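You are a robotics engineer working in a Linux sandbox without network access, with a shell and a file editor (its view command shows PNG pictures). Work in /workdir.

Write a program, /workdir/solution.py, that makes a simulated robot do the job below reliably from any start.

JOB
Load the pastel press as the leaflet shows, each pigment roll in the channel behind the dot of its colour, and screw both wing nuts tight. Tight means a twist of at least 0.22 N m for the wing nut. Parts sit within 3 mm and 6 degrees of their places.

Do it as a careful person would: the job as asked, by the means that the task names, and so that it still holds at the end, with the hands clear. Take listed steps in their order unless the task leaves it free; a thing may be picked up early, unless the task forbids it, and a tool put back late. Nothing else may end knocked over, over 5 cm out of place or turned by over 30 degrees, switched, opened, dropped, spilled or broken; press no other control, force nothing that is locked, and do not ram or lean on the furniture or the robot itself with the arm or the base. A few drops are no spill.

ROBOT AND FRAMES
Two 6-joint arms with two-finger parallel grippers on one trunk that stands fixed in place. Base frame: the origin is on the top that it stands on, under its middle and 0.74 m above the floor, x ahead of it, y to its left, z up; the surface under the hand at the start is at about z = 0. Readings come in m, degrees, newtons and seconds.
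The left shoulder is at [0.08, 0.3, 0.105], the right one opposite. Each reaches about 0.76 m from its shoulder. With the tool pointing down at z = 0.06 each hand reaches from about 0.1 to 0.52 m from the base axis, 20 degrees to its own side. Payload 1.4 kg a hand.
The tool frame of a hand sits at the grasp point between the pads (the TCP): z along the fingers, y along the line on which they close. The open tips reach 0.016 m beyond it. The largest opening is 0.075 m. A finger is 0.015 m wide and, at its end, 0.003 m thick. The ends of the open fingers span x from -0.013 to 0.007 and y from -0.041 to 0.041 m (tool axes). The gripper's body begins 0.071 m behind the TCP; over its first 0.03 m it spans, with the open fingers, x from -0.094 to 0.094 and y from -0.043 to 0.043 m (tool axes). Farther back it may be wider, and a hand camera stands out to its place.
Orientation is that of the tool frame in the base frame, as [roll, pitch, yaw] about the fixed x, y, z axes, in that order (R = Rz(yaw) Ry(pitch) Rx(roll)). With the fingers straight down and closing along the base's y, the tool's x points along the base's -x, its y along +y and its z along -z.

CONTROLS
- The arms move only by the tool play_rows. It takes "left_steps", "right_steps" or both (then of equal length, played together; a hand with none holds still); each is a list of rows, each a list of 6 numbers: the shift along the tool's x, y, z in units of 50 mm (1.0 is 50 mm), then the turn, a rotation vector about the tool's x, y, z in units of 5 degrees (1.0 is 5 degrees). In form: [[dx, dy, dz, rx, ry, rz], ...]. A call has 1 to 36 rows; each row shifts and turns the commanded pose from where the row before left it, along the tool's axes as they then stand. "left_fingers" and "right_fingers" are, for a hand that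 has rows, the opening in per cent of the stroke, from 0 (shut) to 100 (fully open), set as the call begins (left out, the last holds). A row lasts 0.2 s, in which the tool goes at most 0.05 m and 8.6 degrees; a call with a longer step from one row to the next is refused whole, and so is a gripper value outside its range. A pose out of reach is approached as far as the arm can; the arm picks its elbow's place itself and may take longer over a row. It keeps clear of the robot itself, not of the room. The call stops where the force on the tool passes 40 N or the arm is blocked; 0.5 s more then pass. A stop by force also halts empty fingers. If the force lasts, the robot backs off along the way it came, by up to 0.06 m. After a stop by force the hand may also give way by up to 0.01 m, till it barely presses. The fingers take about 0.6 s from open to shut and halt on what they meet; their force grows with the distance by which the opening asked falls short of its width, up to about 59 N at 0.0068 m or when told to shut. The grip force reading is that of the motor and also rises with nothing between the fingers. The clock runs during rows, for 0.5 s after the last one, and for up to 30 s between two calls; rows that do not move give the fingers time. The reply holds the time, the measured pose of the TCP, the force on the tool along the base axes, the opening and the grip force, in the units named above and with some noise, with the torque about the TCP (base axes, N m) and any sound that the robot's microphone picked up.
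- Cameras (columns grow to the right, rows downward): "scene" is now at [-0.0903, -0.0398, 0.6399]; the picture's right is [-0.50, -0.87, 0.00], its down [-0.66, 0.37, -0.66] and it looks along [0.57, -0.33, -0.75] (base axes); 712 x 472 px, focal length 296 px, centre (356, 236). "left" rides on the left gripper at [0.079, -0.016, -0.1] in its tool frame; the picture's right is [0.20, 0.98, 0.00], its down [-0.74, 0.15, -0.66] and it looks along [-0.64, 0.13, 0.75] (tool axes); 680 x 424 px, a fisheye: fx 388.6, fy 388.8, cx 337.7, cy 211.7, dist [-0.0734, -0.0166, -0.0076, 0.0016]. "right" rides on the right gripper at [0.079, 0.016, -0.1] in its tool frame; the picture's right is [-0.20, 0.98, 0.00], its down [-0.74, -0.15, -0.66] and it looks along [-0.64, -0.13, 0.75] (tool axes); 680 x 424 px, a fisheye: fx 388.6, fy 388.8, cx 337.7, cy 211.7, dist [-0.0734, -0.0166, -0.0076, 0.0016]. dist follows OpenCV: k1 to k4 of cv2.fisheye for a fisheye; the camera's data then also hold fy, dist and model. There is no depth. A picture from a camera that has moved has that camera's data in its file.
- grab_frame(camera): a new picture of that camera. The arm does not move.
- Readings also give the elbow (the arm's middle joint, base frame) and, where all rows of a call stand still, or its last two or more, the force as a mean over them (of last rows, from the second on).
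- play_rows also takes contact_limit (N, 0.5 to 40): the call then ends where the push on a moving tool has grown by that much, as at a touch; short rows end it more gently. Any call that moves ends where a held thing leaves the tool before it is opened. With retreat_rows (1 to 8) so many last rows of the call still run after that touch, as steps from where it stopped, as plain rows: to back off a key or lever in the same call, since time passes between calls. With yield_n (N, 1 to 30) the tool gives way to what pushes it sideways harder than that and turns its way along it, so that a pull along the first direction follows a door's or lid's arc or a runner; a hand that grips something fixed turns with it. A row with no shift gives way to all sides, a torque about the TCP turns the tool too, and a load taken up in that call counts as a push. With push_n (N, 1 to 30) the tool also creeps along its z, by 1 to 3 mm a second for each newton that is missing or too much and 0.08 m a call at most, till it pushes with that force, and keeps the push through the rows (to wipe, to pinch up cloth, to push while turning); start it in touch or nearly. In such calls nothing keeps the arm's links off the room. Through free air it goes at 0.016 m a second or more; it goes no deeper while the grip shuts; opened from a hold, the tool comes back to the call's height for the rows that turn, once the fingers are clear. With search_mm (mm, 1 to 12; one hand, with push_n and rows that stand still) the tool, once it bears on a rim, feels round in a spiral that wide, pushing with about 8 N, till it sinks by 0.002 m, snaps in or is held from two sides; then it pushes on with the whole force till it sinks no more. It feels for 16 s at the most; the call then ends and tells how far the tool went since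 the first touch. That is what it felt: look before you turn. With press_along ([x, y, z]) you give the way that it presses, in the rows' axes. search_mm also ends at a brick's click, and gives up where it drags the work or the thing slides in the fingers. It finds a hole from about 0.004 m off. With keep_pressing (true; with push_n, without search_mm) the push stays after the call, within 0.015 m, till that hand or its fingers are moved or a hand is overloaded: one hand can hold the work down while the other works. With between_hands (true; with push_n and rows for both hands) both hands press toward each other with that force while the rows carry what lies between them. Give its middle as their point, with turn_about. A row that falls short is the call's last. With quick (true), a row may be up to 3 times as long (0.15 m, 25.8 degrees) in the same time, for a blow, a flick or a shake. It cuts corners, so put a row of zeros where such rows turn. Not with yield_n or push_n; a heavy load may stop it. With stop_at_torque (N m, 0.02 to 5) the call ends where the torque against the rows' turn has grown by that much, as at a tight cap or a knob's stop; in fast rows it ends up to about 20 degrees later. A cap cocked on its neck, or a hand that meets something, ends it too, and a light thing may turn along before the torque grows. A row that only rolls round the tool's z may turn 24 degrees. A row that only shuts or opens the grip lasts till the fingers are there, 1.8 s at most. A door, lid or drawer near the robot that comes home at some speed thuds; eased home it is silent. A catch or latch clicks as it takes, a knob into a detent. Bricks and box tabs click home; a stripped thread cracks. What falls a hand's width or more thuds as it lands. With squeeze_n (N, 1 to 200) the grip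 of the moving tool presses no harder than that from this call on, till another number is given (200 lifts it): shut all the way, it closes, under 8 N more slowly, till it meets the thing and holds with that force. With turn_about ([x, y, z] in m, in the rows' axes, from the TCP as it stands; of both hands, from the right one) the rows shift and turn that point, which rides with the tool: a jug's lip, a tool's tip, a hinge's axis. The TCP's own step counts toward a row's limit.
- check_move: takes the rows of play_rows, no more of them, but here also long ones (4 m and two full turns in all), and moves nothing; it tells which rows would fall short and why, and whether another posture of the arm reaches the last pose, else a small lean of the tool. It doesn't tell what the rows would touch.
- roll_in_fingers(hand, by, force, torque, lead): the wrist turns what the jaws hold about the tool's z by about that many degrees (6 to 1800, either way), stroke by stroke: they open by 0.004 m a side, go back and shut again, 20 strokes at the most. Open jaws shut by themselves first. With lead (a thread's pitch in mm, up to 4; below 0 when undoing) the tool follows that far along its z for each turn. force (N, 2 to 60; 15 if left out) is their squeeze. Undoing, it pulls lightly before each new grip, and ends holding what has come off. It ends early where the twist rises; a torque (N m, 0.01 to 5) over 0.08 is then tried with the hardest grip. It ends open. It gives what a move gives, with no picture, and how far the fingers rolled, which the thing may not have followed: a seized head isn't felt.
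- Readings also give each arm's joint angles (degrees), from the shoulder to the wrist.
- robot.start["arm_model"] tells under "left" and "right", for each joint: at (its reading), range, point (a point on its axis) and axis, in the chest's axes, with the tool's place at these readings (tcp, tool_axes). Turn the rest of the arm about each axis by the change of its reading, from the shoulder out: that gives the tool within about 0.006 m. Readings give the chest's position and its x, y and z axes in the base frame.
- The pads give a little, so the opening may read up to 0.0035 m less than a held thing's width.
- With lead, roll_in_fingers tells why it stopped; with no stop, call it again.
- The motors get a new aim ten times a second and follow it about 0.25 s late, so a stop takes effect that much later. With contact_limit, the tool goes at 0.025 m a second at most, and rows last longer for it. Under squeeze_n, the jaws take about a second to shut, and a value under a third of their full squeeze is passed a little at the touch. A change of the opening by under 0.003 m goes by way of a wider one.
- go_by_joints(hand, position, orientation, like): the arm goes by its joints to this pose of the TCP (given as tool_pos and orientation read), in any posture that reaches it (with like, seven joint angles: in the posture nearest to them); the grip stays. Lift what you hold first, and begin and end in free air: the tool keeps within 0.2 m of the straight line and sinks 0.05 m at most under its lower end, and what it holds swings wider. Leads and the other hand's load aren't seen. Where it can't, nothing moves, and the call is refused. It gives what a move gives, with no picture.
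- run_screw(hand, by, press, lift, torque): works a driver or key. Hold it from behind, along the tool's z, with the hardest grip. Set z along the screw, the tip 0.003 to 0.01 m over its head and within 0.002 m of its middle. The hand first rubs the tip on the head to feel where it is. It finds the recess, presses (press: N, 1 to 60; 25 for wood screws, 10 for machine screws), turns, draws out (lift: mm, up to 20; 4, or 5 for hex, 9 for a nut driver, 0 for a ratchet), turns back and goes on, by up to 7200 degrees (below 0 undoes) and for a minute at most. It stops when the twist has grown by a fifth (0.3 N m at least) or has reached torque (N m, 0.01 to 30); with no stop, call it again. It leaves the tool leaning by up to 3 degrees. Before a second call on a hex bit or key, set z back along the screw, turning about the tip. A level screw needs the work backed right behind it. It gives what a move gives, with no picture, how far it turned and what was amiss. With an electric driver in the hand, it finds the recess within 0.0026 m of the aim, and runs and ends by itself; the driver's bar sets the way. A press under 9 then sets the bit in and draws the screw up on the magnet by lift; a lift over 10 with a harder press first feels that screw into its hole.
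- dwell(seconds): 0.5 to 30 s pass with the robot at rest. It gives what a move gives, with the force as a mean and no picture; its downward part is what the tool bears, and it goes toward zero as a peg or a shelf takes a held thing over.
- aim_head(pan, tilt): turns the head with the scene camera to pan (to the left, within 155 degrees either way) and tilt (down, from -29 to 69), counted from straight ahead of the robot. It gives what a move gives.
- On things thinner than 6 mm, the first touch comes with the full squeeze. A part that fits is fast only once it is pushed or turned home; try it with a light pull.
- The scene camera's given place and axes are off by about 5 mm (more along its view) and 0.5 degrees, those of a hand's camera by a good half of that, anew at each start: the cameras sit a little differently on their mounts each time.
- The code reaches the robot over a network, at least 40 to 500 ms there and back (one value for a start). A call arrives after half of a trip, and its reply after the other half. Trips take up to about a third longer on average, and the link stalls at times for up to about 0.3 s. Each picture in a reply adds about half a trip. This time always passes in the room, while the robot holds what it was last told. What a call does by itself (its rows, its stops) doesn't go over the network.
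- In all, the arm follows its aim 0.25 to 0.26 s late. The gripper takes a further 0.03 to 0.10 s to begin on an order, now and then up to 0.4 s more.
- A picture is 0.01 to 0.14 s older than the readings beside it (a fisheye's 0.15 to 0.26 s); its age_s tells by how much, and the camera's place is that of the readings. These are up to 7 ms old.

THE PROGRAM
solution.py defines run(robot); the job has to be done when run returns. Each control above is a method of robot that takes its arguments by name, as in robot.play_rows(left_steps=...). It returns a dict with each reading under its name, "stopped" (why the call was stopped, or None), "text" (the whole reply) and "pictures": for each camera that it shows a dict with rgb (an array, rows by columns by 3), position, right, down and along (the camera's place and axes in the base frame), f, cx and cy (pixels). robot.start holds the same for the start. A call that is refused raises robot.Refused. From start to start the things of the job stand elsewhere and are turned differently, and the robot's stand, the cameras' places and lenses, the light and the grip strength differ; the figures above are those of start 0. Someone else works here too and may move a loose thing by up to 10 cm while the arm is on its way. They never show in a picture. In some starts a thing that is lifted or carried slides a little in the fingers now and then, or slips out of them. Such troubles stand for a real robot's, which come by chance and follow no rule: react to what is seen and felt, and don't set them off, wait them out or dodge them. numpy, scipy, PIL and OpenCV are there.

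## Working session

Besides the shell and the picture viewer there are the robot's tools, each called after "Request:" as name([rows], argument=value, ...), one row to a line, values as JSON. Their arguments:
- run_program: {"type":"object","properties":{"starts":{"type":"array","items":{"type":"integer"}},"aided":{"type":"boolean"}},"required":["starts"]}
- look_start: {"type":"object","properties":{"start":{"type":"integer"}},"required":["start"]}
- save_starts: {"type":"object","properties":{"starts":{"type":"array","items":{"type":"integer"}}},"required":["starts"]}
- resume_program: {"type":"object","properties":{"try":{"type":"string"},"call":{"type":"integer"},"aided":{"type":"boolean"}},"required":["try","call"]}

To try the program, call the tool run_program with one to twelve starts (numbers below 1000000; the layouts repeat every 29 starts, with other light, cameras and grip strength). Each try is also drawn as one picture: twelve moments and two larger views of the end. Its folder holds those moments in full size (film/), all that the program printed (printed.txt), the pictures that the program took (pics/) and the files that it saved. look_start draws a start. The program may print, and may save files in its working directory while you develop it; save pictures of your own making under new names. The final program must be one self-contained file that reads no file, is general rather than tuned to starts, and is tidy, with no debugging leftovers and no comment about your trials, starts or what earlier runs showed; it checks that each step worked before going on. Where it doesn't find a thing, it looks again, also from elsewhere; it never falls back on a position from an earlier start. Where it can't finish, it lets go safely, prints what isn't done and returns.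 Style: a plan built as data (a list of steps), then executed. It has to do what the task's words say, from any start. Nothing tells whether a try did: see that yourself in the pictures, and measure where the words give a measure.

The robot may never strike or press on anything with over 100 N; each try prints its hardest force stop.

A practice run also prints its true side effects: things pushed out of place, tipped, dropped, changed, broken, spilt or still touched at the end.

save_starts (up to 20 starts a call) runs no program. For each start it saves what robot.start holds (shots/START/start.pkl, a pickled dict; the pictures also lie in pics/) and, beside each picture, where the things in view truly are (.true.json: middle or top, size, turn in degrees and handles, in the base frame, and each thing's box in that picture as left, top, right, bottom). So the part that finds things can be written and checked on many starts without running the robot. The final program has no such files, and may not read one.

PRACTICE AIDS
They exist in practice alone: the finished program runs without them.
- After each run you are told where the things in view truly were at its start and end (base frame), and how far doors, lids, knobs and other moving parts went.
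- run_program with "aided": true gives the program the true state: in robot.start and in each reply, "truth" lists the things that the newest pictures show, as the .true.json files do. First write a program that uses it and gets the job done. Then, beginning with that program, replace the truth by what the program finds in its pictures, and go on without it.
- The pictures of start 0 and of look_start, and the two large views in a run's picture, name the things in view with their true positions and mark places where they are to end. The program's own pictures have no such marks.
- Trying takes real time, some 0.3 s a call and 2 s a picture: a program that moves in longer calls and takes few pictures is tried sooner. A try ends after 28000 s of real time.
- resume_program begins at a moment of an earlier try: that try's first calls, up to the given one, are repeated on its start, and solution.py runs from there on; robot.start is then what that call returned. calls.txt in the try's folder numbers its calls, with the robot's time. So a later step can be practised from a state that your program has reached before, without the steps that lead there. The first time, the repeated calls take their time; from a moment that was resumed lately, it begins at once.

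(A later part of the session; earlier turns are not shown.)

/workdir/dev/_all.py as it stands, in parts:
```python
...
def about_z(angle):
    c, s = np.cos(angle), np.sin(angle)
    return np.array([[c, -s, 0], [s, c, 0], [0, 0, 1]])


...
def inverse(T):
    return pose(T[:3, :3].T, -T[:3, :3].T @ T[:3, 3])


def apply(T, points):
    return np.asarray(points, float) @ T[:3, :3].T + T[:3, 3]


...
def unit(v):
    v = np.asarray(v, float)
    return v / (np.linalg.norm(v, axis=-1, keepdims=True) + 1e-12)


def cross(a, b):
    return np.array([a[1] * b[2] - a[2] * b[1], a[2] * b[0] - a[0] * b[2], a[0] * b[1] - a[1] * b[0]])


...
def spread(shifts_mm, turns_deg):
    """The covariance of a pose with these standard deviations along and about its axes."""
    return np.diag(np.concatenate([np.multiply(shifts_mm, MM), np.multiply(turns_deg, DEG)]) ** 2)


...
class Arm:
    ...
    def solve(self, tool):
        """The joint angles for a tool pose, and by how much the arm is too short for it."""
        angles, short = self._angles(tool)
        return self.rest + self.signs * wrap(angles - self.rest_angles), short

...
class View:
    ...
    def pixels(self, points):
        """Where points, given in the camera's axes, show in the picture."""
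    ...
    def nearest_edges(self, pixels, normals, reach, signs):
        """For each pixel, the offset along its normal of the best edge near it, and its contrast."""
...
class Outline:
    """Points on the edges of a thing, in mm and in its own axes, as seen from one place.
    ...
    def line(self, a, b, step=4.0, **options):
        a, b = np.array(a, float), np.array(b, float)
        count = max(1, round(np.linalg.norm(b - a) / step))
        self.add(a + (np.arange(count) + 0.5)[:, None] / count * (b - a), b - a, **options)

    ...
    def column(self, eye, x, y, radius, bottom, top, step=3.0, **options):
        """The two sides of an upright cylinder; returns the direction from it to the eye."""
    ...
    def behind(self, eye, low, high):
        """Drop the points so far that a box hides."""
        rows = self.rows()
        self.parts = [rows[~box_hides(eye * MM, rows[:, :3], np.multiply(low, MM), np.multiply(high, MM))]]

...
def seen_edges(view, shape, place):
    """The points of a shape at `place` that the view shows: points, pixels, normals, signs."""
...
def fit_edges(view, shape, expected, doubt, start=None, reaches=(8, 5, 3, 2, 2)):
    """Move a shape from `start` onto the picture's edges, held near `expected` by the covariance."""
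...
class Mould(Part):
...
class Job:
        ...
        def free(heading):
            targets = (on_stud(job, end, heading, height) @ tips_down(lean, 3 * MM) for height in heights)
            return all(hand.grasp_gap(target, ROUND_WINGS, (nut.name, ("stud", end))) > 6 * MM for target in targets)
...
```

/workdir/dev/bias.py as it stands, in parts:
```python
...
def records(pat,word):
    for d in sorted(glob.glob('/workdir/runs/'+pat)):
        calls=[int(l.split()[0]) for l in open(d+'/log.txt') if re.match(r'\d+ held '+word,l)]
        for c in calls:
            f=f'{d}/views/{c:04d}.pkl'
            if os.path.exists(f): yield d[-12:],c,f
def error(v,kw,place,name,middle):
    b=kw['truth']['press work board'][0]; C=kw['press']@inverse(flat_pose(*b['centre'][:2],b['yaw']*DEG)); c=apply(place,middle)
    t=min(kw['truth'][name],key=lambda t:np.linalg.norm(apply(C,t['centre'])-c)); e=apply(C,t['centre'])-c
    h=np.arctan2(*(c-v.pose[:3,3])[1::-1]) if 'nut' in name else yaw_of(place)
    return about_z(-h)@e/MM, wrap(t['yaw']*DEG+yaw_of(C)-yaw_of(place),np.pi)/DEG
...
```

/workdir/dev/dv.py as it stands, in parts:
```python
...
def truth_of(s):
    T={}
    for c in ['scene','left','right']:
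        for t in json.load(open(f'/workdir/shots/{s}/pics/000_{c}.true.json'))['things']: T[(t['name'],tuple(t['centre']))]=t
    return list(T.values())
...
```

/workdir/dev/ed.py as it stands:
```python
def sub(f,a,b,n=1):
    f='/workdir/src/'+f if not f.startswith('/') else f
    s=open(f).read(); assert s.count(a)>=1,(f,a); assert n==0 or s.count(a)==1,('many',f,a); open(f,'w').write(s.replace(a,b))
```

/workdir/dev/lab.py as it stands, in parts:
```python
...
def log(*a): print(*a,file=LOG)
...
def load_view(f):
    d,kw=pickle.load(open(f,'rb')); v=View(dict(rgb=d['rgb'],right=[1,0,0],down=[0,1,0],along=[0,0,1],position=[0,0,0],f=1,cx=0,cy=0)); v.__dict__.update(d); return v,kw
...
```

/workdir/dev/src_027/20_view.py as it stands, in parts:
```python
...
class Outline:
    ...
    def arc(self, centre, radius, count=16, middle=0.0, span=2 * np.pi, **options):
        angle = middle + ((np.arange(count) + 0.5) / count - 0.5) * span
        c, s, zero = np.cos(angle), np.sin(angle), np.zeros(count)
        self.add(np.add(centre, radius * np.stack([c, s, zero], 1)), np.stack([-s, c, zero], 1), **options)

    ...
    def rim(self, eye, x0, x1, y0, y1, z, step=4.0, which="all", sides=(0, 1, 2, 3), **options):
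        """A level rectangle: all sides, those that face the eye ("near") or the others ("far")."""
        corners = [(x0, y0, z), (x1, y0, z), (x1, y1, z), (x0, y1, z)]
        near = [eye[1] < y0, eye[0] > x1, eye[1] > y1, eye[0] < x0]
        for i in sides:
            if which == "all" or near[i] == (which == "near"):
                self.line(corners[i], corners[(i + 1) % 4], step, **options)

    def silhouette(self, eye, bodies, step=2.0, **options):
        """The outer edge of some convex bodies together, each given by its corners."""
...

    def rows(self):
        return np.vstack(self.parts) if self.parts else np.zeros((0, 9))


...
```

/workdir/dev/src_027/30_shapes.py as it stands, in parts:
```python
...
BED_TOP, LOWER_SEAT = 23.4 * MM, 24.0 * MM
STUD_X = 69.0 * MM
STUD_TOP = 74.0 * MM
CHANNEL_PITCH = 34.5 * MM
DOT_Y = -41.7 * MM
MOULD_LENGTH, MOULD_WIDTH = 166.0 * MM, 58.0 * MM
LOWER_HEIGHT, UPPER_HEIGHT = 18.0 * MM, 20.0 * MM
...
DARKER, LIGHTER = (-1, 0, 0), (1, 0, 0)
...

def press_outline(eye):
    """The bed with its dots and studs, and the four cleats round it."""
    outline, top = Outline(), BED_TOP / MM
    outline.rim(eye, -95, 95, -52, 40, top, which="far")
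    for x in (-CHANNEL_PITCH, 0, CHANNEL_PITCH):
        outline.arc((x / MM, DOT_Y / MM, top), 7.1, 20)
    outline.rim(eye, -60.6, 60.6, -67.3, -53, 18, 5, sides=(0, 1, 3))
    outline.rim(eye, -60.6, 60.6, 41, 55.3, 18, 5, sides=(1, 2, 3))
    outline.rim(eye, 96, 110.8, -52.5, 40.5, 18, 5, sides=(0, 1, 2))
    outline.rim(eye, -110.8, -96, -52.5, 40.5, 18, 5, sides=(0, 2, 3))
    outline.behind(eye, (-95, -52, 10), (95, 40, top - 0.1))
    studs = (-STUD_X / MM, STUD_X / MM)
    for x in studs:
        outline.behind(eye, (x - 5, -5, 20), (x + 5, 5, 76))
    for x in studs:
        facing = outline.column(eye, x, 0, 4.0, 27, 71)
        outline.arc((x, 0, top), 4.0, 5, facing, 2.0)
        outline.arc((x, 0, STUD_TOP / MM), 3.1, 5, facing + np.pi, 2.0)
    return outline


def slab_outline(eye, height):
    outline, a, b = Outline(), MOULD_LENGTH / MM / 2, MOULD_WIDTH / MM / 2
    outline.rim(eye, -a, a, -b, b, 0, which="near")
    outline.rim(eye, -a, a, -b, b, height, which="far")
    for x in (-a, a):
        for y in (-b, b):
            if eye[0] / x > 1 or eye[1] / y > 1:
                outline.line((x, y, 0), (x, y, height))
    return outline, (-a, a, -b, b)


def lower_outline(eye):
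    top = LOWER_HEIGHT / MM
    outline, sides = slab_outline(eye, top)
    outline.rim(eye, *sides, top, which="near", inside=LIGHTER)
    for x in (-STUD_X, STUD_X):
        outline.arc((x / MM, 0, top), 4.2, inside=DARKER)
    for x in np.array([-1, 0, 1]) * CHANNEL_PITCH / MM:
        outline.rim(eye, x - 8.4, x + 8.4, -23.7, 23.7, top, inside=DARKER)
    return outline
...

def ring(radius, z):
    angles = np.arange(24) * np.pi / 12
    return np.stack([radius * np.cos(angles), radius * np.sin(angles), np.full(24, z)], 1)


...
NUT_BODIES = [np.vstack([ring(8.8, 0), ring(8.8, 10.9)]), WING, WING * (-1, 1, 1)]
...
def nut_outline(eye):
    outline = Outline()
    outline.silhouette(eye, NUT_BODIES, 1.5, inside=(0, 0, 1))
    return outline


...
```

View /workdir/v/a.png

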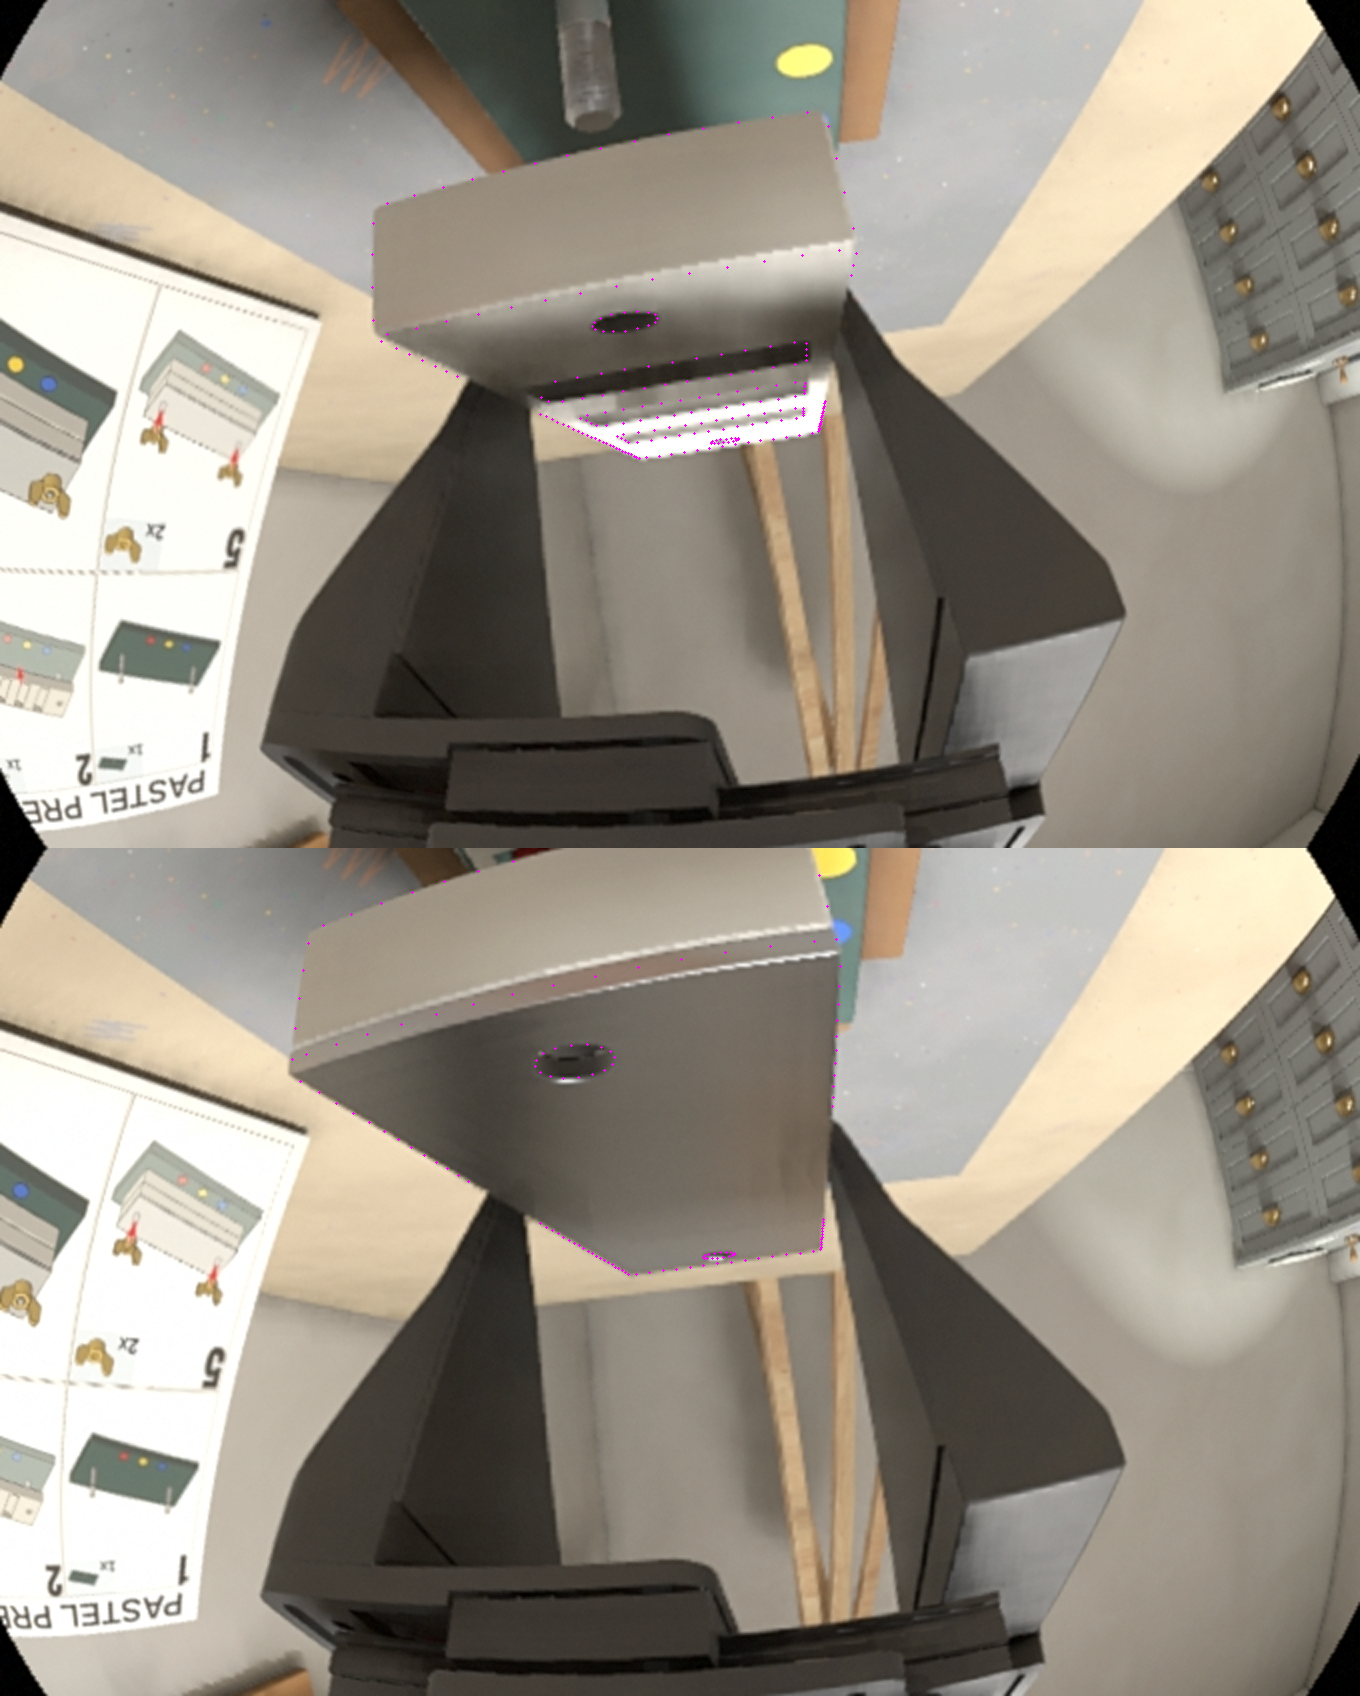

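```bash
cd /workdir; cat > dev/heldfit.py <<'EOF'
from bias import *
def thin(o,eye,angle=0.014):
    rows=o.rows(); cells=np.floor(unit(rows[:,:3]-eye*MM)/angle)@(1,1e3,1e6)
    o.parts=[rows[np.unique(cells,return_index=True)[1]]]
def slab(eye,height,P,step=1.5):
    o,a,b,e=Outline(),83-P['dx'],29-P['dy'],P['e']
    o.rim(eye,-a+e,a-e,-b+e,b-e,e,step,which='near')
    o.rim(eye,-a+e,a-e,-b+e,b-e,height-e,step,which='far')
    for x in(-a+e,a-e):
        for y in(-b+e,b-e):
            if eye[0]/x>1 or eye[1]/y>1: o.line((x,y,1),(x,y,height-1),step)
    return o,a,b
def lower(P):
    def f(eye):
        o,a,b=slab(eye,18,P); n=P['n']
        o.rim(eye,-a+n,a-n,-b+n,b-n,18-n,1.5,which='near',inside=LIGHTER)
        for x in(-69,69): o.arc((x,0,18),P['r'],inside=DARKER)
        for x in(-34.5,0,34.5): o.rim(eye,x-P['cx'],x+P['cx'],-P['cy'],P['cy'],18,P['cs'],inside=DARKER)
        thin(o,eye); return o
    return f
def upper(P):
    def f(eye):
        o,a,b=slab(eye,20,P); n=P['n']
        if P['plate']: o.rim(eye,-a,a,-b,b,P['plate'],1.5,which='near')
        if P['top']: o.rim(eye,-a+n,a-n,-b+n,b-n,20-n,1.5,which='near')
        for x in(-69,69): o.arc((x,0,20),P['r'])
        thin(o,eye); return o
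    return f
K={'lower':('lower mould',(0,0,.009)),'upper':('steel-backed upper mould',(0,0,.01))}
def data(word,per=2):
    name,middle=K[word]; out=[]; n={}
    for d,c,f in records('02[67]_start*',word):
        if n.get(d,0)>=per: continue
        v,kw=load_view(f); P=kw['items'][0]; rel=inverse(kw['press'])@P
        if name not in kw['truth'] or abs(rel[1,3])>.005 or abs(rel[0,3])>.08 or not .074<rel[2,3]<.09: continue
        if np.abs(error(v,kw,P,name,middle)[0]).max()>4: continue
        n[d]=n.get(d,0)+1; out.append((d,c,v,kw,P))
    return out
def judge(word,D,shape):
    name,middle=K[word]; E=[]
    for d,c,v,kw,P in D:
        f=fit_edges(v,shape,P,Mould.HELD*2,None,(8,5,3,2,2)); e,y=error(v,kw,f.place,name,middle); E.append([*e,f.share,f.count])
    E=np.array(E); return f'mean {E.mean(0)} sd {E.std(0)[:3]}'
if __name__=='__main__':
    D=data('lower'); print(len(D),'old',judge('lower',D,lower_outline))
    P0=dict(dx=0,dy=0,e=0,n=0,r=4.2,cx=8.4,cy=23.7,cs=4)
    for ch in [{},dict(n=.3),dict(n=.5),dict(e=.2,n=.3),dict(e=.4,n=.4),dict(e=.2,n=.3,cs=100),dict(e=.2,n=.3,r=4.5),dict(e=.2,n=.3,cx=8),dict(e=.2,n=.3,cy=23.3),dict(e=.2,n=.3,dy=-.3),dict(e=.2,n=.3,dx=-.5)]:
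        print(ch,judge('lower',D,lower({**P0,**ch})))
    D=data('upper'); print(len(D),'old',judge('upper',D,upper_outline))
    P0=dict(dx=0,dy=0,e=0,n=0,r=4.4,plate=18,top=0)
    for ch in [{},dict(plate=17),dict(plate=17,top=1,n=.2),dict(plate=0,top=1,n=.2),dict(plate=17,top=1,n=.2,e=.2),dict(plate=16.7,top=1,n=.2,e=.2),dict(plate=0,top=0,e=.2)]:
        print(ch,judge('upper',D,upper({**P0,**ch})))
EOF
cd dev; time python heldfit.py
```

```text
44 old mean [  1.38  -0.09  -0.77   0.63 225.32] sd [0.7  0.45 0.71]
{} mean [  1.26  -0.08  -0.72   0.58 245.95] sd [0.66 0.45 0.71]
{'n': 0.3} mean [  1.14  -0.07  -0.68   0.58 246.18] sd [0.59 0.44 0.72]
{'n': 0.5} mean [  1.08  -0.07  -0.67   0.57 247.16] sd [0.58 0.45 0.7 ]
{'e': 0.2, 'n': 0.3} mean [  1.87  -0.1   -0.93   0.59 244.07] sd [0.72 0.45 0.73]
{'e': 0.4, 'n': 0.4} mean [  2.65  -0.13  -1.2    0.62 245.3 ] sd [0.84 0.46 0.76]
{'e': 0.2, 'n': 0.3, 'cs': 100} mean [  1.8   -0.1   -0.92   0.61 178.66] sd [0.73 0.45 0.74]
{'e': 0.2, 'n': 0.3, 'r': 4.5} mean [  1.86  -0.09  -0.93   0.59 244.09] sd [0.72 0.46 0.72]
{'e': 0.2, 'n': 0.3, 'cx': 8} mean [  1.9   -0.1   -0.95   0.6  243.68] sd [0.73 0.45 0.72]
{'e': 0.2, 'n': 0.3, 'cy': 23.3} mean [  1.87  -0.09  -0.92   0.58 244.68] sd [0.71 0.45 0.72]
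{'e': 0.2, 'n': 0.3, 'dy': -0.3} mean [  1.29  -0.07  -0.69   0.6  245.98] sd [0.61 0.43 0.7 ]
{'e': 0.2, 'n': 0.3, 'dx': -0.5} mean [  1.41  -0.08  -0.85   0.6  243.34] sd [0.64 0.44 0.71]
16 old mean [  1.38  -0.3   -0.66   0.73 134.56] sd [0.46 0.47 0.26]
{} mean [  1.49  -0.34  -0.66   0.67 181.  ] sd [0.56 0.53 0.28]
{'plate': 17} mean [  1.4   -0.32  -0.68   0.86 182.06] sd [0.49 0.48 0.24]
{'plate': 17, 'top': 1, 'n': 0.2} mean [  1.45  -0.32  -0.72   0.82 218.12] sd [0.47 0.48 0.23]
{'plate': 0, 'top': 1, 'n': 0.2} mean [  1.44  -0.32  -0.73   0.85 179.5 ] sd [0.45 0.48 0.25]
{'plate': 17, 'top': 1, 'n': 0.2, 'e': 0.2} mean [  2.25  -0.44  -1.16   0.85 217.44] sd [0.43 0.5  0.21]
{'plate': 16.7, 'top': 1, 'n': 0.2, 'e': 0.2} mean [  2.22  -0.39  -1.18   0.8  215.31] sd [0.41 0.46 0.21]
{'plate': 0, 'top': 0, 'e': 0.2} mean [  2.22  -0.44  -1.13   0.87 144.38] sd [0.44 0.51 0.21]
real	0m20.469s
user	0m19.936s
sys	0m0.373s
```

```bash
cd /workdir; cat > /tmp/seat.py <<'EOF'
import sys; sys.path.insert(0,'/workdir/dev')
from bias import *
E=[]
for d in sorted(glob.glob('/workdir/runs/02[67]_start*')):
    L=open(d+'/log.txt').read().split('\n')
    thr=[l for l in L if ' threading' in l]
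    calls=[int(l.split()[0]) for l in L if re.match(r'\d+ track lower',l)]
    seated=[int(l.split()[0]) for l in L if re.match(r'\d+ seated',l)]
    s=''
    if seated:
        v,kw=load_view(f'{d}/views/{seated[0]:04d}.pkl'); T=kw['truth']; b=T['press work board'][0]; m=T['lower mould'][0]
        e=about_z(-b['yaw']*DEG)@(np.array(m['centre'])-b['centre'])/MM; E.append(e); s=str(e)+str(error(v,kw,kw['items'][0],'lower mould',(0,0,.009))[0])
    print(d[-12:],s,[re.findall(r'[-\d.]+',l.split('off=')[1])[2] for l in thr])
print(np.mean(E,0)); print([k for k in T], T['press work board'])
EOF
python /tmp/seat.py
```

```text
Traceback (most recent call last):
  File "/tmp/seat.py", line 13, in <module>
    print(d[-12:],s,[re.findall(r'[-\d.]+',l.split('off=')[1])[2] for l in thr])
                                           ~~~~~~~~~~~~~~~^^^
IndexError: list index out of range
```

```bash
cd /workdir; grep -h threading runs/027_start174/log.txt runs/026_start*/log.txt | head -3; sed -i "s/\[re.findall(r'\[-\\\\d.\]+',l.split('off=')\[1\])\[2\] for l in thr\]/len(thr)/" /tmp/seat.py; python /tmp/seat.py
```

```text
100 threading off=[[ -0.9  -0.2 -13.2] [ -0.9  -0.2 -13.3]] F=[-0.7 -0.8 -1.2]
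242 threading off=[[ -0.3   0.6 -12.3] [ -0.3   0.8 -12.5]] F=[ 1.3  1.  -2.6]
154 threading now=[ 0.9  1.3 74.4  0.4 -0.7  0.2] F=[-0.6 -0.3  4.1]
026_start145 [ 0.  0. 22.][0.08 0.34 0.25] 2
026_start146 [-0.71 -0.71 22.  ][-0.83 -0.73  0.13] 1
026_start148 [-1.41 -0.   22.  ][-1.64  0.52  0.08] 2
026_start149 [-0.71 -0.71 22.  ][-1.06 -0.87 -0.01] 2
026_start150  0
026_start154 [ 0.  0. 22.][-0.54 -0.25 -0.09] 1
026_start155 [-1.41 -0.   22.  ][-1.82 -0.01 -0.05] 1
026_start157 [-0.71  0.71 22.  ][-1.07  0.53 -0.02] 1
026_start160 [-0.71  0.71 22.  ][-0.85  0.8   0.23] 1
026_start164 [ 0.  0. 22.][-0.31 -0.08  0.09] 2
026_start167 [-0.71 -0.71 22.  ][-1.   -0.05  0.07] 1
026_start170 [-1.  0. 22.][-1.49 -0.22 -0.09] 4
027_start174 [-0.71  0.71 22.  ][-0.93  0.57  0.05] 2
027_start179 [ 0.  0. 22.][0.13 0.52 0.33] 10
027_start180 [-1.41 -0.   22.  ][-2.    0.26  0.11] 2
027_start183 [-1.  0. 22.][-2.01 -0.32 -0.55] 15
027_start185 [-1.  0. 22.][-1.66 -0.17 -0.36] 5
027_start187 [-1.41 -0.   22.  ][-1.35  0.4   0.2 ] 2
027_start188 [-1.41 -0.   22.  ][-2.07  0.58 -0.17] 2
027_start189 [ 0.  0. 22.][-0.83  0.52 -0.38] 3
027_start190  0
027_start192 [-0.71  0.71 22.  ][-1.18  0.94 -0.05] 2
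027_start194 [-0.71 -0.71 22.  ][-1.25 -0.55 -0.05] 2
027_start198 [-1.  0. 22.][-2.47 -0.4  -0.49] 5
[-0.76 -0.   22.  ]
['lower mould', 'steel-backed upper mould', 'blue pigment roll', 'yellow pigment roll', 'red pigment roll', 'wing nut', 'press bed', 'press work board', 'leaflet'] [{'name': 'press work board', 'centre': [0.55, 0.087, 0.011], 'size': [0.76, 0.3, 0.021], 'yaw': -180.0, 'tilt': 0, 'foot_top_z': [0.0, 0.021]}]
```

```bash
cd /workdir; cat > /tmp/seat2.py <<'EOF'
import sys; sys.path.insert(0,'/workdir/dev')
from bias import *
E=[]
for s in range(29):
    T={t['name']:t for t in truth_of(s)}
    if 'press bed' in T:
        b=T['press work board']; E.append(about_z(-b['yaw']*DEG)@(np.array(T['press bed']['centre'])-b['centre'])/MM)
print(np.mean(E,0),T['press bed'],set(tuple(t['centre'])+(t['yaw'],) for s in range(29) for t in truth_of(s) if t['name']=='press work board'))
for d in sorted(glob.glob('/workdir/runs/02[67]_start*')):
    v,kw=load_view(sorted(glob.glob(d+'/views/*'))[-1]); T=kw['truth']; b=T['press work board'][0]
    print(d[-12:],b['centre'],[ (about_z(-b['yaw']*DEG)@(np.array(m['centre'])-b['centre'])/MM).round(1) for m in T.get('wing nut',[])+T.get('press bed',[]) if m['centre'][2]>.07 or m['name']=='press bed'])
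EOF
python /tmp/seat2.py
```

```text
[-0.15 -6.35 31.  ] {'name': 'press bed', 'centre': [0.45, 0.093, 0.042], 'size': [0.19, 0.092, 0.064], 'yaw': -180.0, 'tilt': 0, 'foot_top_z': [0.01, 0.074]} {(0.55, 0.087, 0.011, 180.0), (0.55, 0.087, 0.011, -180.0), (0.45, -0.257, 0.011, 135.0), (0.45, 0.087, 0.011, -180.0), (0.45, -0.327, 0.011, 135.0), (0.45, 0.087, 0.011, 180.0), (0.521, -0.327, 0.011, 135.0)}
026_start145 [0.521, -0.327, 0.011] [array([ 0. , -5.7, 31. ])]
026_start146 [0.45, -0.257, 0.011] [array([ 0. , -7.1, 31. ])]
026_start148 [0.45, -0.327, 0.011] [array([-0.7, -6.4, 31. ])]
026_start149 [0.45, -0.257, 0.011] [array([ 0. , -7.1, 31. ])]
026_start150 [0.45, -0.257, 0.011] [array([ 0. , -7.1, 31. ])]
026_start154 [0.55, 0.087, 0.011] [array([ 0., -6., 31.])]
026_start155 [0.45, -0.327, 0.011] [array([-0.7, -6.4, 31. ])]
026_start157 [0.45, -0.327, 0.011] [array([-0.7, -6.4, 31. ])]
026_start160 [0.521, -0.327, 0.011] [array([ 0. , -5.7, 31. ])]
026_start164 [0.45, 0.087, 0.011] [array([ 0., -6., 31.])]
026_start167 [0.45, -0.257, 0.011] [array([ 0. , -7.1, 31. ])]
026_start170 [0.45, 0.087, 0.011] [array([-0., -6., 31.])]
027_start174 [0.521, -0.328, 0.011] [array([-67.9,   0. ,  63. ]), array([67.9, -1.4, 63. ]), array([ 0. , -7.1, 31. ])]
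027_start179 [0.451, -0.257, 0.011] [array([-67.2,   0.7,  63. ]), array([68.6, -0.7, 63. ]), array([ 0. , -5.7, 31. ])]
027_start180 [0.45, -0.327, 0.011] [array([-0.7, -6.4, 31. ])]
027_start183 [0.551, 0.087, 0.011] [array([ 0., -6., 31.])]
027_start185 [0.55, 0.087, 0.011] [array([ 0., -6., 31.])]
027_start187 [0.521, -0.327, 0.011] [array([-68.6,   0.7,  63. ]), array([-0.7, -6.4, 31. ])]
027_start188 [0.521, -0.327, 0.011] [array([-68.6,   0.7,  63. ]), array([67.9,  0. , 63. ]), array([-0.7, -4.9, 31. ])]
027_start189 [0.521, -0.327, 0.011] [array([-68.6,   0.7,  71. ]), array([ 0. , -5.7, 31. ])]
027_start190 [0.45, 0.087, 0.011] [array([-0., -6., 31.])]
027_start192 [0.521, -0.327, 0.011] [array([-68.6,   0.7,  63. ]), array([67.2,  0.7, 63. ]), array([-0.7, -4.9, 31. ])]
027_start194 [0.451, -0.327, 0.011] [array([-67.9,   1.4,  63. ]), array([67.9,  0. , 63. ]), array([ 0. , -5.7, 31. ])]
027_start198 [0.55, 0.087, 0.011] [array([-0., -6., 31.])]
```

```bash
cd /workdir; cat > /tmp/seat3.py <<'EOF'
import sys; sys.path.insert(0,'/workdir/dev')
from bias import *
A=[]
for d in sorted(glob.glob('/workdir/runs/02[67]_start*')):
    v,kw=load_view(sorted(glob.glob(d+'/views/*'))[-1]); T=kw['truth']; b=T['lower mould'][0]
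    R=sorted([(about_z(-T['press work board'][0]['yaw']*DEG)@(np.array(T[c+' pigment roll'][0]['centre'])-b['centre'])/MM).round(1).tolist() for c in('red','yellow','blue')])
    if abs(R[0][2]-9)<2 and abs(R[2][2]-9)<2 and abs(R[1][0])<3: A.append(R)
print(len(A),np.mean(A,0),T['red pigment roll'],T['wing nut'])
EOF
python /tmp/seat3.py; grep -n "69\|34\.5\|23\.4\|41\.7" src/*.py | cut -c1-170; grep -c . runs/027_start174/log.txt; grep " cal \| dots\|survey" runs/027_start174/log.txt | cut -c1-100; sed -n 1,93p src/75_rolls.py
```

```text
13 [[-34.09  -0.64   9.  ]
 [  0.    -0.71   9.  ]
 [ 33.93  -0.8    9.  ]] [{'name': 'red pigment roll', 'centre': [0.517, 0.088, 0.042], 'size': [0.016, 0.045, 0.016], 'yaw': 180.0, 'tilt': 23, 'foot_top_z': [0.031, 0.052]}] [{'name': 'wing nut', 'centre': [0.33, 0.167, 0.023], 'size': [0.041, 0.018, 0.025], 'yaw': -180.0, 'tilt': 0, 'foot_top_z': [0.01, 0.035]}, {'name': 'wing nut', 'centre': [0.232, 0.177, 0.023], 'size': [0.041, 0.018, 0.025], 'yaw': 113.0, 'tilt': 0, 'foot_top_z': [0.01, 0.035]}]
src/30_shapes.py:7:BED_TOP, LOWER_SEAT = 23.4 * MM, 24.0 * MM
src/30_shapes.py:8:STUD_X = 69.0 * MM
src/30_shapes.py:10:CHANNEL_PITCH = 34.5 * MM
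src/30_shapes.py:11:DOT_Y = -41.7 * MM
464
10 cal fixed=1.
12 cal fixed=2.
14 cal fixed=3.
16 cal fixed=4.
18 cal fixed=5.
STEP 3 read the dots cpu 6
20 dots red=[-0.438  0.189  1.125] yellow=[-0.571  1.221  0.147] blue=[ 1.009 -1.41  -1.272]
22 survey
24 survey
26 survey
28 survey
30 survey
32 survey
# --------------------------------------------------------------------------------------- rolls

ROLL_GRASPS = [pose(pointing(0, lean * DEG)) @ shift(z=-back * MM)
               for back in (12.5, 17) for lean in (15, 5, 25, -5, 35, -15, 45)]


def read_dots(job):
    """Tell from the dots on the bed which channel takes which colour."""
    channels = np.array([-1, 0, 1]) * CHANNEL_PITCH
    for turn in np.array([0, 25, -25]) * DEG:
        view = look_at(job, apply(job.press(), (0, DOT_Y, BED_TOP)), 0.22, turn)
        if view is None:
            continue
        pixels = view.project(apply(job.press(), grid(channels, DOT_Y, BED_TOP)))
        red, green, blue = (view.sample(pixels, image).ravel() for image in log_colours(view, 1.5))
        tints = {"red": red - green, "yellow": green - blue, "blue": blue - red}
        job.channels = {colour: channels[tint.argmax()] for colour, tint in tints.items()}
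        DEV(job, None, "dots", **tints)
        if view.shows(pixels).all() and len(set(job.channels.values())) == 3 and all(
                tint.max() - np.median(tint) > 0.15 for tint in tints.values()):
            return
    raise Trouble("the dots on the bed do not show")


def channel_of(job, roll):
    """Where a roll belongs."""
    return facing_out(job.hand, job.press() @ shift(job.channels[roll.colour], 0, job.upper.seat))


def lies_in_channel(job, roll):
    ends = apply(inverse(channel_of(job, roll)) @ job.place(roll), grid(0, (-0.02, 0.02), 0))
    DEV(job, None, "in channel", off=ends / MM)
    return np.abs(np.abs(ends) - (0, 0.02, 0)).max() < 3.5 * MM


def lay_roll(job):
    """Of the rolls still to go, take the one with most room round it and lay it in its channel."""
    hand, waiting = job.hand, [roll for roll in job.rolls if not roll.fitted]
    for roll in waiting:
        if roll.spot is None:
            locate(job, roll)
    roll = max(waiting, key=lambda roll: clearest_grasp(job, roll, ROLL_GRASPS)[0])
    locate(job, roll)
    if not lies_in_channel(job, roll):
        merit, grasp = clearest_grasp(job, roll, ROLL_GRASPS)
        free_merit, free_grasp = clearest_grasp(job, roll, ROLL_GRASPS, LEAFLET)
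        if merit < min(0, free_merit - 3 * MM) and make_way(job, [job.place(roll) @ free_grasp]):
            merit, grasp = clearest_grasp(job, roll, ROLL_GRASPS)
        DEV(job, None, "grasp " + roll.name, merit=merit / MM, lean=180 - tilt_of(grasp) / DEG)
        pick(job, roll, lambda place: place @ grasp, (35 * MM, 15 * MM), roll.JAWS)
        check_hold(job, hand.look())
        set_in_channel(job, roll)
    job.note(roll, channel_of(job, roll))
    roll.fitted = True


def check_rolls(job):
    """Look at all three channels once more, and lay anew what is not in its own."""
    view = look_at(job, apply(job.press(), job.upper.seat * UP), 0.2)
    for roll in job.rolls:
        roll.fitted = view is not None and job.track(roll, view, Roll.LYING / 4) and lies_in_channel(job, roll)
        if roll.fitted:
            job.note(roll, channel_of(job, roll))
    while not all(roll.fitted for roll in job.rolls):
        lay_roll(job)


def set_in_channel(job, roll):
    hand = job.hand

    def at(height, spin):
        return raised(channel_of(job, roll), height) @ spin @ inverse(job.held)

    def merit(spin):
        room = min(hand.grasp_gap(at(height, spin), OPEN, (roll.name,)) for height in (12 * MM, 50 * MM))
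        handy = pointing(yaw_of(channel_of(job, roll)), 20 * DEG)
        return min(room, 12 * MM) - 8 * MM * np.linalg.norm(rotation_vector(handy.T @ at(0, spin)[:3, :3]))
    spin = max((pose(about_z(flip) @ about_y(turn)) for flip in (0, np.pi) for turn in np.arange(0, 360, 5) * DEG), key=merit)
    DEV(job, None, "spin", merit=merit(spin) / MM, lean=180 - tilt_of(at(0, spin)) / DEG)
    hand.go(at(50 * MM, spin), margin=15 * MM)
    check_hold(job, job.look())
    hand.move(at(18 * MM, spin), 8 * MM)
    check_hold(job, job.look())
    touch = max(0.0, job.upper.seat - apply(at(0, spin), FINGER[:3] * MM)[:, 2].min())
    hand.arrive(at(max(touch + 4 * MM, 9 * MM), spin), 0.7 * MM, job.held[:3, 3])
    hand.move(at(touch - 5 * MM, spin), 2 * MM, free=False)
    DEV(job, None, "roll down", miss=hand.miss(at(0, spin), job.held[:3, 3]), touch=touch / MM)
    let_go(job, 60 * MM)
    job.note(roll, channel_of(job, roll))
    if not job.track(roll, job.look(), spread([3, 3, 3], [4, 0.01, 4])) or not lies_in_channel(job, roll):
        raise Trouble(f"the {roll.name} does not lie in its channel")
```

```bash
cd /workdir; cat > dev/shapefit.py <<'EOF'
from bias import *
def joint(make,P,free,D,doubt,rounds=4,verbose=True):
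    P=dict(P); places=[p for _,p in D]
    for it in range(rounds):
        H=np.eye(len(free))*1.0; g=np.zeros(len(free)); S=[]
        shape=make(P); shapes=[make({**P,k:P[k]+.002}) for k in free]
        for i,(v,_) in enumerate(D):
            f=fit_edges(v,shape,places[i],doubt,None,(4,3,2,2)); 
            if f.share<.45: continue
            places[i]=pl=f.place; S.append(f.share)
            rel=inverse(v.pose)@pl; eye=inverse(rel)[:3,3]/MM; rows=shape(eye).rows(); alt=[s(eye).rows() for s in shapes]
            if any(len(a)!=len(rows) for a in alt): continue
            pts,pix,nrm,sg=seen_edges(v,shape,pl); idx=np.array([np.argmin(np.abs(rows[:,:3]-p).sum(1)) for p in pts])
            off,con=v.nearest_edges(pix,nrm,2.5,sg); cam=apply(rel,pts)
            slope=np.einsum('nkc,nc->nk',v.pixels(cam[:,None]+1e-5*rel[:3,:3].T)-pix[:,None],nrm)/1e-5
            J=np.hstack([slope,np.cross(pts,slope)]); K=np.stack([((a[idx,:3]-rows[idx,:3])*slope).sum(1)/.002 for a in alt],1)
            w=np.clip((con-.015)/.08,0,1)/(1+(off/.8)**2)
            A=J.T@(J*w[:,None])+np.linalg.inv(doubt)*.01; B=J.T@(K*w[:,None]); Ai=np.linalg.inv(A)
            H+=K.T@(K*w[:,None])-B.T@Ai@B; g+=K.T@(w*off)-B.T@Ai@(J.T@(w*off))
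        d=np.linalg.solve(H,g)
        for k,x in zip(free,d): P[k]+=x*1.3
        if verbose and it in(0,rounds-1): print(len(S),'share %.3f'%np.mean(S),{k:round(float(P[k]),2) for k in free})
    return P,places
def press(P):
    def f(eye):
        o,top=Outline(),P['top']
        o.rim(eye,-P['bx'],P['bx'],-6-P['by']+P['y0'],-6+P['by']+P['y0'],top,which='far')
        for x in(-1,0,1): o.arc((x*P['dp'],P['dy'],P['dz']),P['dr'],20)
        z=P['cz']; a,b,c,d,e,g=P['a'],P['b'],P['c'],P['d'],P['e'],P['g']; y=-6+P['y0']
        o.rim(eye,-a,a,y-c,y-b,z,5,sides=(0,1,3)); o.rim(eye,-a,a,y+b,y+c,z,5,sides=(1,2,3))
        o.rim(eye,d,e,y-g,y+g,z,5,sides=(0,1,2)); o.rim(eye,-e,-d,y-g,y+g,z,5,sides=(0,2,3))
        o.behind(eye,(-94,-51,10),(94,39,23.0))
        for x in(-68,68): o.behind(eye,(x-5,-5,20),(x+5,5,76))
        for x in(-P['sx'],P['sx']):
            fa=o.column(eye,x,0,P['sr'],27,71); o.arc((x,0,24),P['sr'],5,fa,2.); o.arc((x,0,P['sz']),P['tr'],5,fa+np.pi,2.)
        return o
    return f
PP=dict(top=24,bx=94,by=45.5,y0=0,dp=34,dy=-41.1,dz=24.2,dr=7,cz=18.3,a=59.7,b=46.5,c=60.4,d=95,e=109.2,g=45.8,sx=68,sr=4,sz=74,tr=3.1)
def views(pat,rx,per):
    for d in sorted(glob.glob('/workdir/runs/'+pat)):
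        cs=[int(l.split()[0]) for l in open(d+'/log.txt') if re.match(r'\d+ '+rx,l)]
        cs=[c for c in cs if os.path.exists(f'{d}/views/{c:04d}.pkl')]
        for c in cs[:per]: yield load_view(f'{d}/views/{c:04d}.pkl')
if __name__=='__main__':
    D=[(v,kw['press']) for v,kw in views('02[67]_start*','cal ',5)][::2]+[(v,kw['press']) for v,kw in views('02[67]_start*','held lower',3)][1::3]
    for v,_ in D: v.blocks=v.blocks
    print(len(D))
    fixed=['sx','dz']
    P,pl=joint(press,PP,[k for k in PP if k not in fixed],D,spread([3]*3,[1]*3),7)
    print('old model share',np.mean([fit_edges(v,press_outline,p,spread([3]*3,[1]*3)).share for v,p in D]))
EOF
cd dev; time python shapefit.py
```

```text
82
70 share 0.797 {'top': 22.68, 'bx': 94.91, 'by': 45.92, 'y0': -0.01, 'dp': 34.02, 'dy': -41.07, 'dr': 7.05, 'cz': 18.54, 'a': 59.9, 'b': 46.5, 'c': 60.54, 'd': 95.0, 'e': 109.45, 'g': 45.91, 'sr': 3.87, 'sz': 74.01, 'tr': 3.09}
76 share 0.859 {'top': 22.76, 'bx': 94.9, 'by': 45.95, 'y0': -0.03, 'dp': 34.02, 'dy': -41.08, 'dr': 7.04, 'cz': 18.48, 'a': 59.87, 'b': 46.51, 'c': 60.53, 'd': 95.0, 'e': 109.44, 'g': 45.9, 'sr': 3.89, 'sz': 74.02, 'tr': 3.11}
old model share 0.7817855527037106
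real	0m40.733s
user	0m39.556s
sys	0m0.690s
```

```bash
cd /workdir; cat > dev/shapefit2.py <<'EOF'
from shapefit import *
def slab(eye,height,P,step=2.5):
    o=Outline(); a,b=P['a'],P['b']
    o.rim(eye,-a,a,-b,b,P['zb'],step,which='near')
    o.rim(eye,-a,a,-b,b,height-P['zt'],step,which='far')
    for x in(-1,1):
        for y in(-1,1):
            if eye[0]*x>83 or eye[1]*y>29: o.line((x*(a-P['v']),y*(b-P['v']),1),(x*(a-P['v']),y*(b-P['v']),height-1),step)
    return o,a,b
def lower(P):
    def f(eye):
        o,a,b=slab(eye,18,P); n=P['n']
        o.rim(eye,-a+n,a-n,-b+n,b-n,18-P['nz'],2.5,which='near',inside=LIGHTER)
        for x in(-P['h'],P['h']): o.arc((x,0,18),P['r'],inside=DARKER)
        for x in(-1,0,1): o.rim(eye,x*P['p']-P['cx'],x*P['p']+P['cx'],-P['cy'],P['cy'],18,inside=DARKER)
        return o
    return f
def upper(P):
    def f(eye):
        o,a,b=slab(eye,20,P); n=P['n']
        o.rim(eye,-a,a,-b,b,P['plate'],2.5,which='near')
        for x in(-P['h'],P['h']): o.arc((x,0,20),P['r'])
        return o
    return f
if __name__=='__main__':
  for word,make,P,free in(('lower',lower,dict(a=83,b=29,zb=0,zt=0,v=0,n=.1,nz=.1,h=68,r=4.3,p=34,cx=8.3,cy=23.4),'a b zb zt v n nz r p cx cy'),('upper',upper,dict(a=83,b=29,zb=0,zt=0,v=0,n=0,plate=17,h=68,r=4.4),'a b zb zt v plate r')):
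    for tag,per in(('(held|track) ',8),):
        D=[(v,kw['items'][0]) for v,kw in views('02[67]_start*',tag+word,per)][::2]
        print(word,len(D)); joint(make,P,free.split(),D,spread([3]*3,[2]*3),6)
EOF
cd dev; time python shapefit2.py
```

```text
lower 92
92 share 0.686 {'a': 82.66, 'b': 28.67, 'zb': 0.29, 'zt': 0.03, 'v': -0.11, 'n': -0.24, 'nz': 0.64, 'r': 4.21, 'p': 34.02, 'cx': 8.08, 'cy': 24.11}
92 share 0.804 {'a': 82.66, 'b': 28.64, 'zb': 0.36, 'zt': 0.04, 'v': -0.1, 'n': -0.25, 'nz': 0.59, 'r': 4.21, 'p': 34.01, 'cx': 8.06, 'cy': 24.31}
upper 52
52 share 0.814 {'a': 83.0, 'b': 28.98, 'zb': 0.24, 'zt': -0.06, 'v': -0.04, 'plate': 17.17, 'r': 4.49}
52 share 0.831 {'a': 82.82, 'b': 28.9, 'zb': 0.47, 'zt': -0.19, 'v': -0.03, 'plate': 17.35, 'r': 4.64}
real	0m42.626s
user	0m40.742s
sys	0m1.262s
```

```bash
cd /workdir; cat dev/ed.py; cat > /tmp/e1.py <<'EOF'
from ed import sub
f='src/30_shapes.py'
sub(f,"BED_TOP, LOWER_SEAT = 23.4 * MM, 24.0 * MM\nSTUD_X = 69.0 * MM","BED_TOP = 24.0 * MM\nSTUD_X = 68.0 * MM")
sub(f,"34.5 * MM","34.0 * MM"); sub(f,"-41.7 * MM","-41.1 * MM")
s=open(f).read()
a=s.index('def press_outline'); b=s.index('def ring(')
s=s[:a]+'''def press_outline(eye):
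    """The bed with its dots and studs, and the four cleats round it."""
    outline, top = Outline(), BED_TOP / MM
    outline.rim(eye, -94.9, 94.9, -52, 39.9, top - 1.2, which="far")
    for x in (-CHANNEL_PITCH, 0, CHANNEL_PITCH):
        outline.arc((x / MM, DOT_Y / MM, top + 0.2), 7.0, 20)
    outline.rim(eye, -59.9, 59.9, -66.5, -52.5, 18.5, 5, sides=(0, 1, 3))
    outline.rim(eye, -59.9, 59.9, 40.5, 54.5, 18.5, 5, sides=(1, 2, 3))
    outline.rim(eye, 95, 109.4, -51.9, 39.9, 18.5, 5, sides=(0, 1, 2))
    outline.rim(eye, -109.4, -95, -51.9, 39.9, 18.5, 5, sides=(0, 2, 3))
    outline.behind(eye, (-94.5, -51.5, 10), (94.5, 39.5, top - 1.3))
    studs = (-STUD_X / MM, STUD_X / MM)
    for x in studs:
        outline.behind(eye, (x - 5, -5, 20), (x + 5, 5, 76))
    for x in studs:
        facing = outline.column(eye, x, 0, 3.9, 27, 71)
        outline.arc((x, 0, top), 3.9, 5, facing, 2.0)
        outline.arc((x, 0, STUD_TOP / MM), 3.1, 5, facing + np.pi, 2.0)
    return outline


def slab_outline(eye, height, bevel, seam, **seam_options):
    """A mould's outer edge, and the line at the height `seam` on the sides that face the eye."""
    outline, a, b = Outline(), MOULD_LENGTH / MM / 2 - bevel, MOULD_WIDTH / MM / 2 - bevel
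    outline.rim(eye, -a, a, -b, b, 0.35, 1.5, which="near")
    outline.rim(eye, -a, a, -b, b, height, 1.5, which="far")
    outline.rim(eye, -a - bevel, a + bevel, -b - bevel, b + bevel, seam, 1.5, which="near", **seam_options)
    for x in (-a, a):
        for y in (-b, b):
            if eye[0] / x > 1 or eye[1] / y > 1:
                outline.line((x, y, 1), (x, y, height - 1), 1.5)
    return outline


def lower_outline(eye):
    top = LOWER_HEIGHT / MM
    outline = slab_outline(eye, top, 0.3, top - 0.7, inside=LIGHTER)
    for x in (-STUD_X, STUD_X):
        outline.arc((x / MM, 0, top), 4.2, inside=DARKER)
    for x in np.array([-1, 0, 1]) * CHANNEL_PITCH / MM:
        outline.rim(eye, x - 8.1, x + 8.1, -24.3, 24.3, top, inside=DARKER)
    return outline.thinned(eye)


def upper_outline(eye):
    top = UPPER_HEIGHT / MM
    outline = slab_outline(eye, top, 0.1, top - 2.8)
    for x in (-STUD_X, STUD_X):
        outline.arc((x / MM, 0, top), 4.5)
    return outline.thinned(eye)


'''+s[b:]
open(f,'w').write(s)
sub(f,"outline.silhouette(eye, NUT_BODIES, 1.5, inside=(0, 0, 1))","outline.silhouette(eye, NUT_BODIES, 1.5, inside=(-0.35, 0, 1))")
sub('src/20_view.py','''    def rows(self):''','''    def thinned(self, eye, angle=0.016):
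        """Keep one point for each small patch of the picture, so that what is seen end on does not count for more."""
        rows = self.rows()
        patches = np.floor(unit(rows[:, :3] - eye * MM) / angle) @ (1, 1e3, 1e6)
        self.parts = [rows[np.unique(patches, return_index=True)[1]]]
        return self

    def rows(self):''')
EOF
PYTHONPATH=dev python /tmp/e1.py; sed -i 's/LOWER_SEAT/BED_TOP/g' src/*.py; grep -n "BED_TOP" src/37_parts.py src/60_job.py src/35_scene.py; sed -n 1,40p src/35_scene.py | grep -n "press\|STUD\|95"; cat > /tmp/t.py <<'EOF'
import sys; sys.path.insert(0,'/workdir/dev')
from shapefit import *
for word,shape in(('lower',lower_outline),('upper',upper_outline)):
  for tag in('held ','track ','found '):
    R=[]
    for v,kw in views('027_start*',tag+word,4):
        f=fit_edges(v,shape,kw['items'][0],spread([3]*3,[2]*3)); R.append((f.share,f.count))
    R=np.array(R); print(word,tag,len(R),np.percentile(R,[0,10,50,100],axis=0).T)
EOF
python /tmp/t.py
```

```text
def sub(f,a,b,n=1):
    f='/workdir/src/'+f if not f.startswith('/') else f
    s=open(f).read(); assert s.count(a)>=1,(f,a); assert n==0 or s.count(a)==1,('many',f,a); open(f,'w').write(s.replace(a,b))
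src/37_parts.py:22:    for floor in (0, BOARD_TOP, 18 * MM, BED_TOP, BED_TOP + LOWER_HEIGHT, NUT_SEAT):
src/60_job.py:27:        self.lower = Mould("lower mould", lower_outline, "white", LOWER_HEIGHT, BED_TOP, 0.12, True)
src/60_job.py:28:        self.upper = Mould("upper mould", upper_outline, "steel", UPPER_HEIGHT, BED_TOP + LOWER_HEIGHT, 0.22, False)
src/60_job.py:65:                 "bed": ((-95, -52, 0), (95, 40, BED_TOP / MM)), "tray": ((TRAY[0], TRAY[2], 0), (TRAY[1], TRAY[3], 18))}
src/35_scene.py:12:    outline.rim(eye, -95, 95, -52, 40, BED_TOP / MM, 12, inside=(0, -1, 0))
8:    """The work board with the bed and the tray on it, in the press's axes."""
12:    outline.rim(eye, -95, 95, -52, 40, BED_TOP / MM, 12, inside=(0, -1, 0))
lower held  44 [[  0.49   0.57   0.63   0.69]
 [218.   218.   227.   231.  ]]
lower track  48 [[  0.52   0.57   0.67   0.83]
 [102.   171.6  262.   308.  ]]
lower found  20 [[  0.32   0.35   0.51   0.74]
 [149.   169.9  286.   308.  ]]
upper held  32 [[  0.51   0.64   0.75   0.81]
 [122.   123.5  137.   150.  ]]
upper track  44 [[  0.68   0.72   0.79   0.87]
 [ 80.   113.6  154.   215.  ]]
upper found  16 [[  0.66   0.7    0.79   0.9 ]
 [ 96.   160.   196.   215.  ]]Traceback (most recent call last):
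  File "/tmp/e1.py", line 3, in <module>
    sub(f,"BED_TOP, LOWER_SEAT = 23.4 * MM, 24.0 * MM\nSTUD_X = 69.0 * MM","BED_TOP = 24.0 * MM\nSTUD_X = 68.0 * MM")
    ~~~^^^^^^^^^^^^^^^^^^^^^^^^^^^^^^^^^^^^^^^^^^^^^^^^^^^^^^^^^^^^^^^^^^^^^^^^^^^^^^^^^^^^^^^^^^^^^^^^^^^^^^^^^^^^^^
  File "/workdir/dev/ed.py", line 3, in sub
    s=open(f).read(); assert s.count(a)>=1,(f,a); assert n==0 or s.count(a)==1,('many',f,a); open(f,'w').write(s.replace(a,b))
      ~~~~^^^
FileNotFoundError: [Errno 2] No such file or directory: '/workdir/src/src/30_shapes.py'
```

```bash
cd /workdir; sed -i "s#f='src/30_shapes.py'#f='/workdir/src/30_shapes.py'#; s#sub('src/20_view.py'#sub('20_view.py'#; s#\"BED_TOP, LOWER_SEAT = 23.4#\"BED_TOP, BED_TOP = 23.4#" /tmp/e1.py; PYTHONPATH=dev python /tmp/e1.py; python /tmp/t.py
```

```text
lower held  44 [[  0.25   0.63   0.76   0.82]
 [ 90.   170.6  232.   260.  ]]
lower track  48 [[  0.63   0.71   0.8    0.91]
 [122.   159.6  243.5  327.  ]]
lower found  20 [[  0.34   0.45   0.52   0.87]
 [ 62.   101.5  212.5  311.  ]]
upper held  32 [[  0.68   0.72   0.89   0.92]
 [132.   150.7  163.5  173.  ]]
upper track  44 [[  0.52   0.78   0.86   0.94]
 [ 98.   114.1  154.   262.  ]]
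upper found  16 [[  0.69   0.73   0.84   0.94]
 [ 84.    88.   144.5  221.  ]]
```

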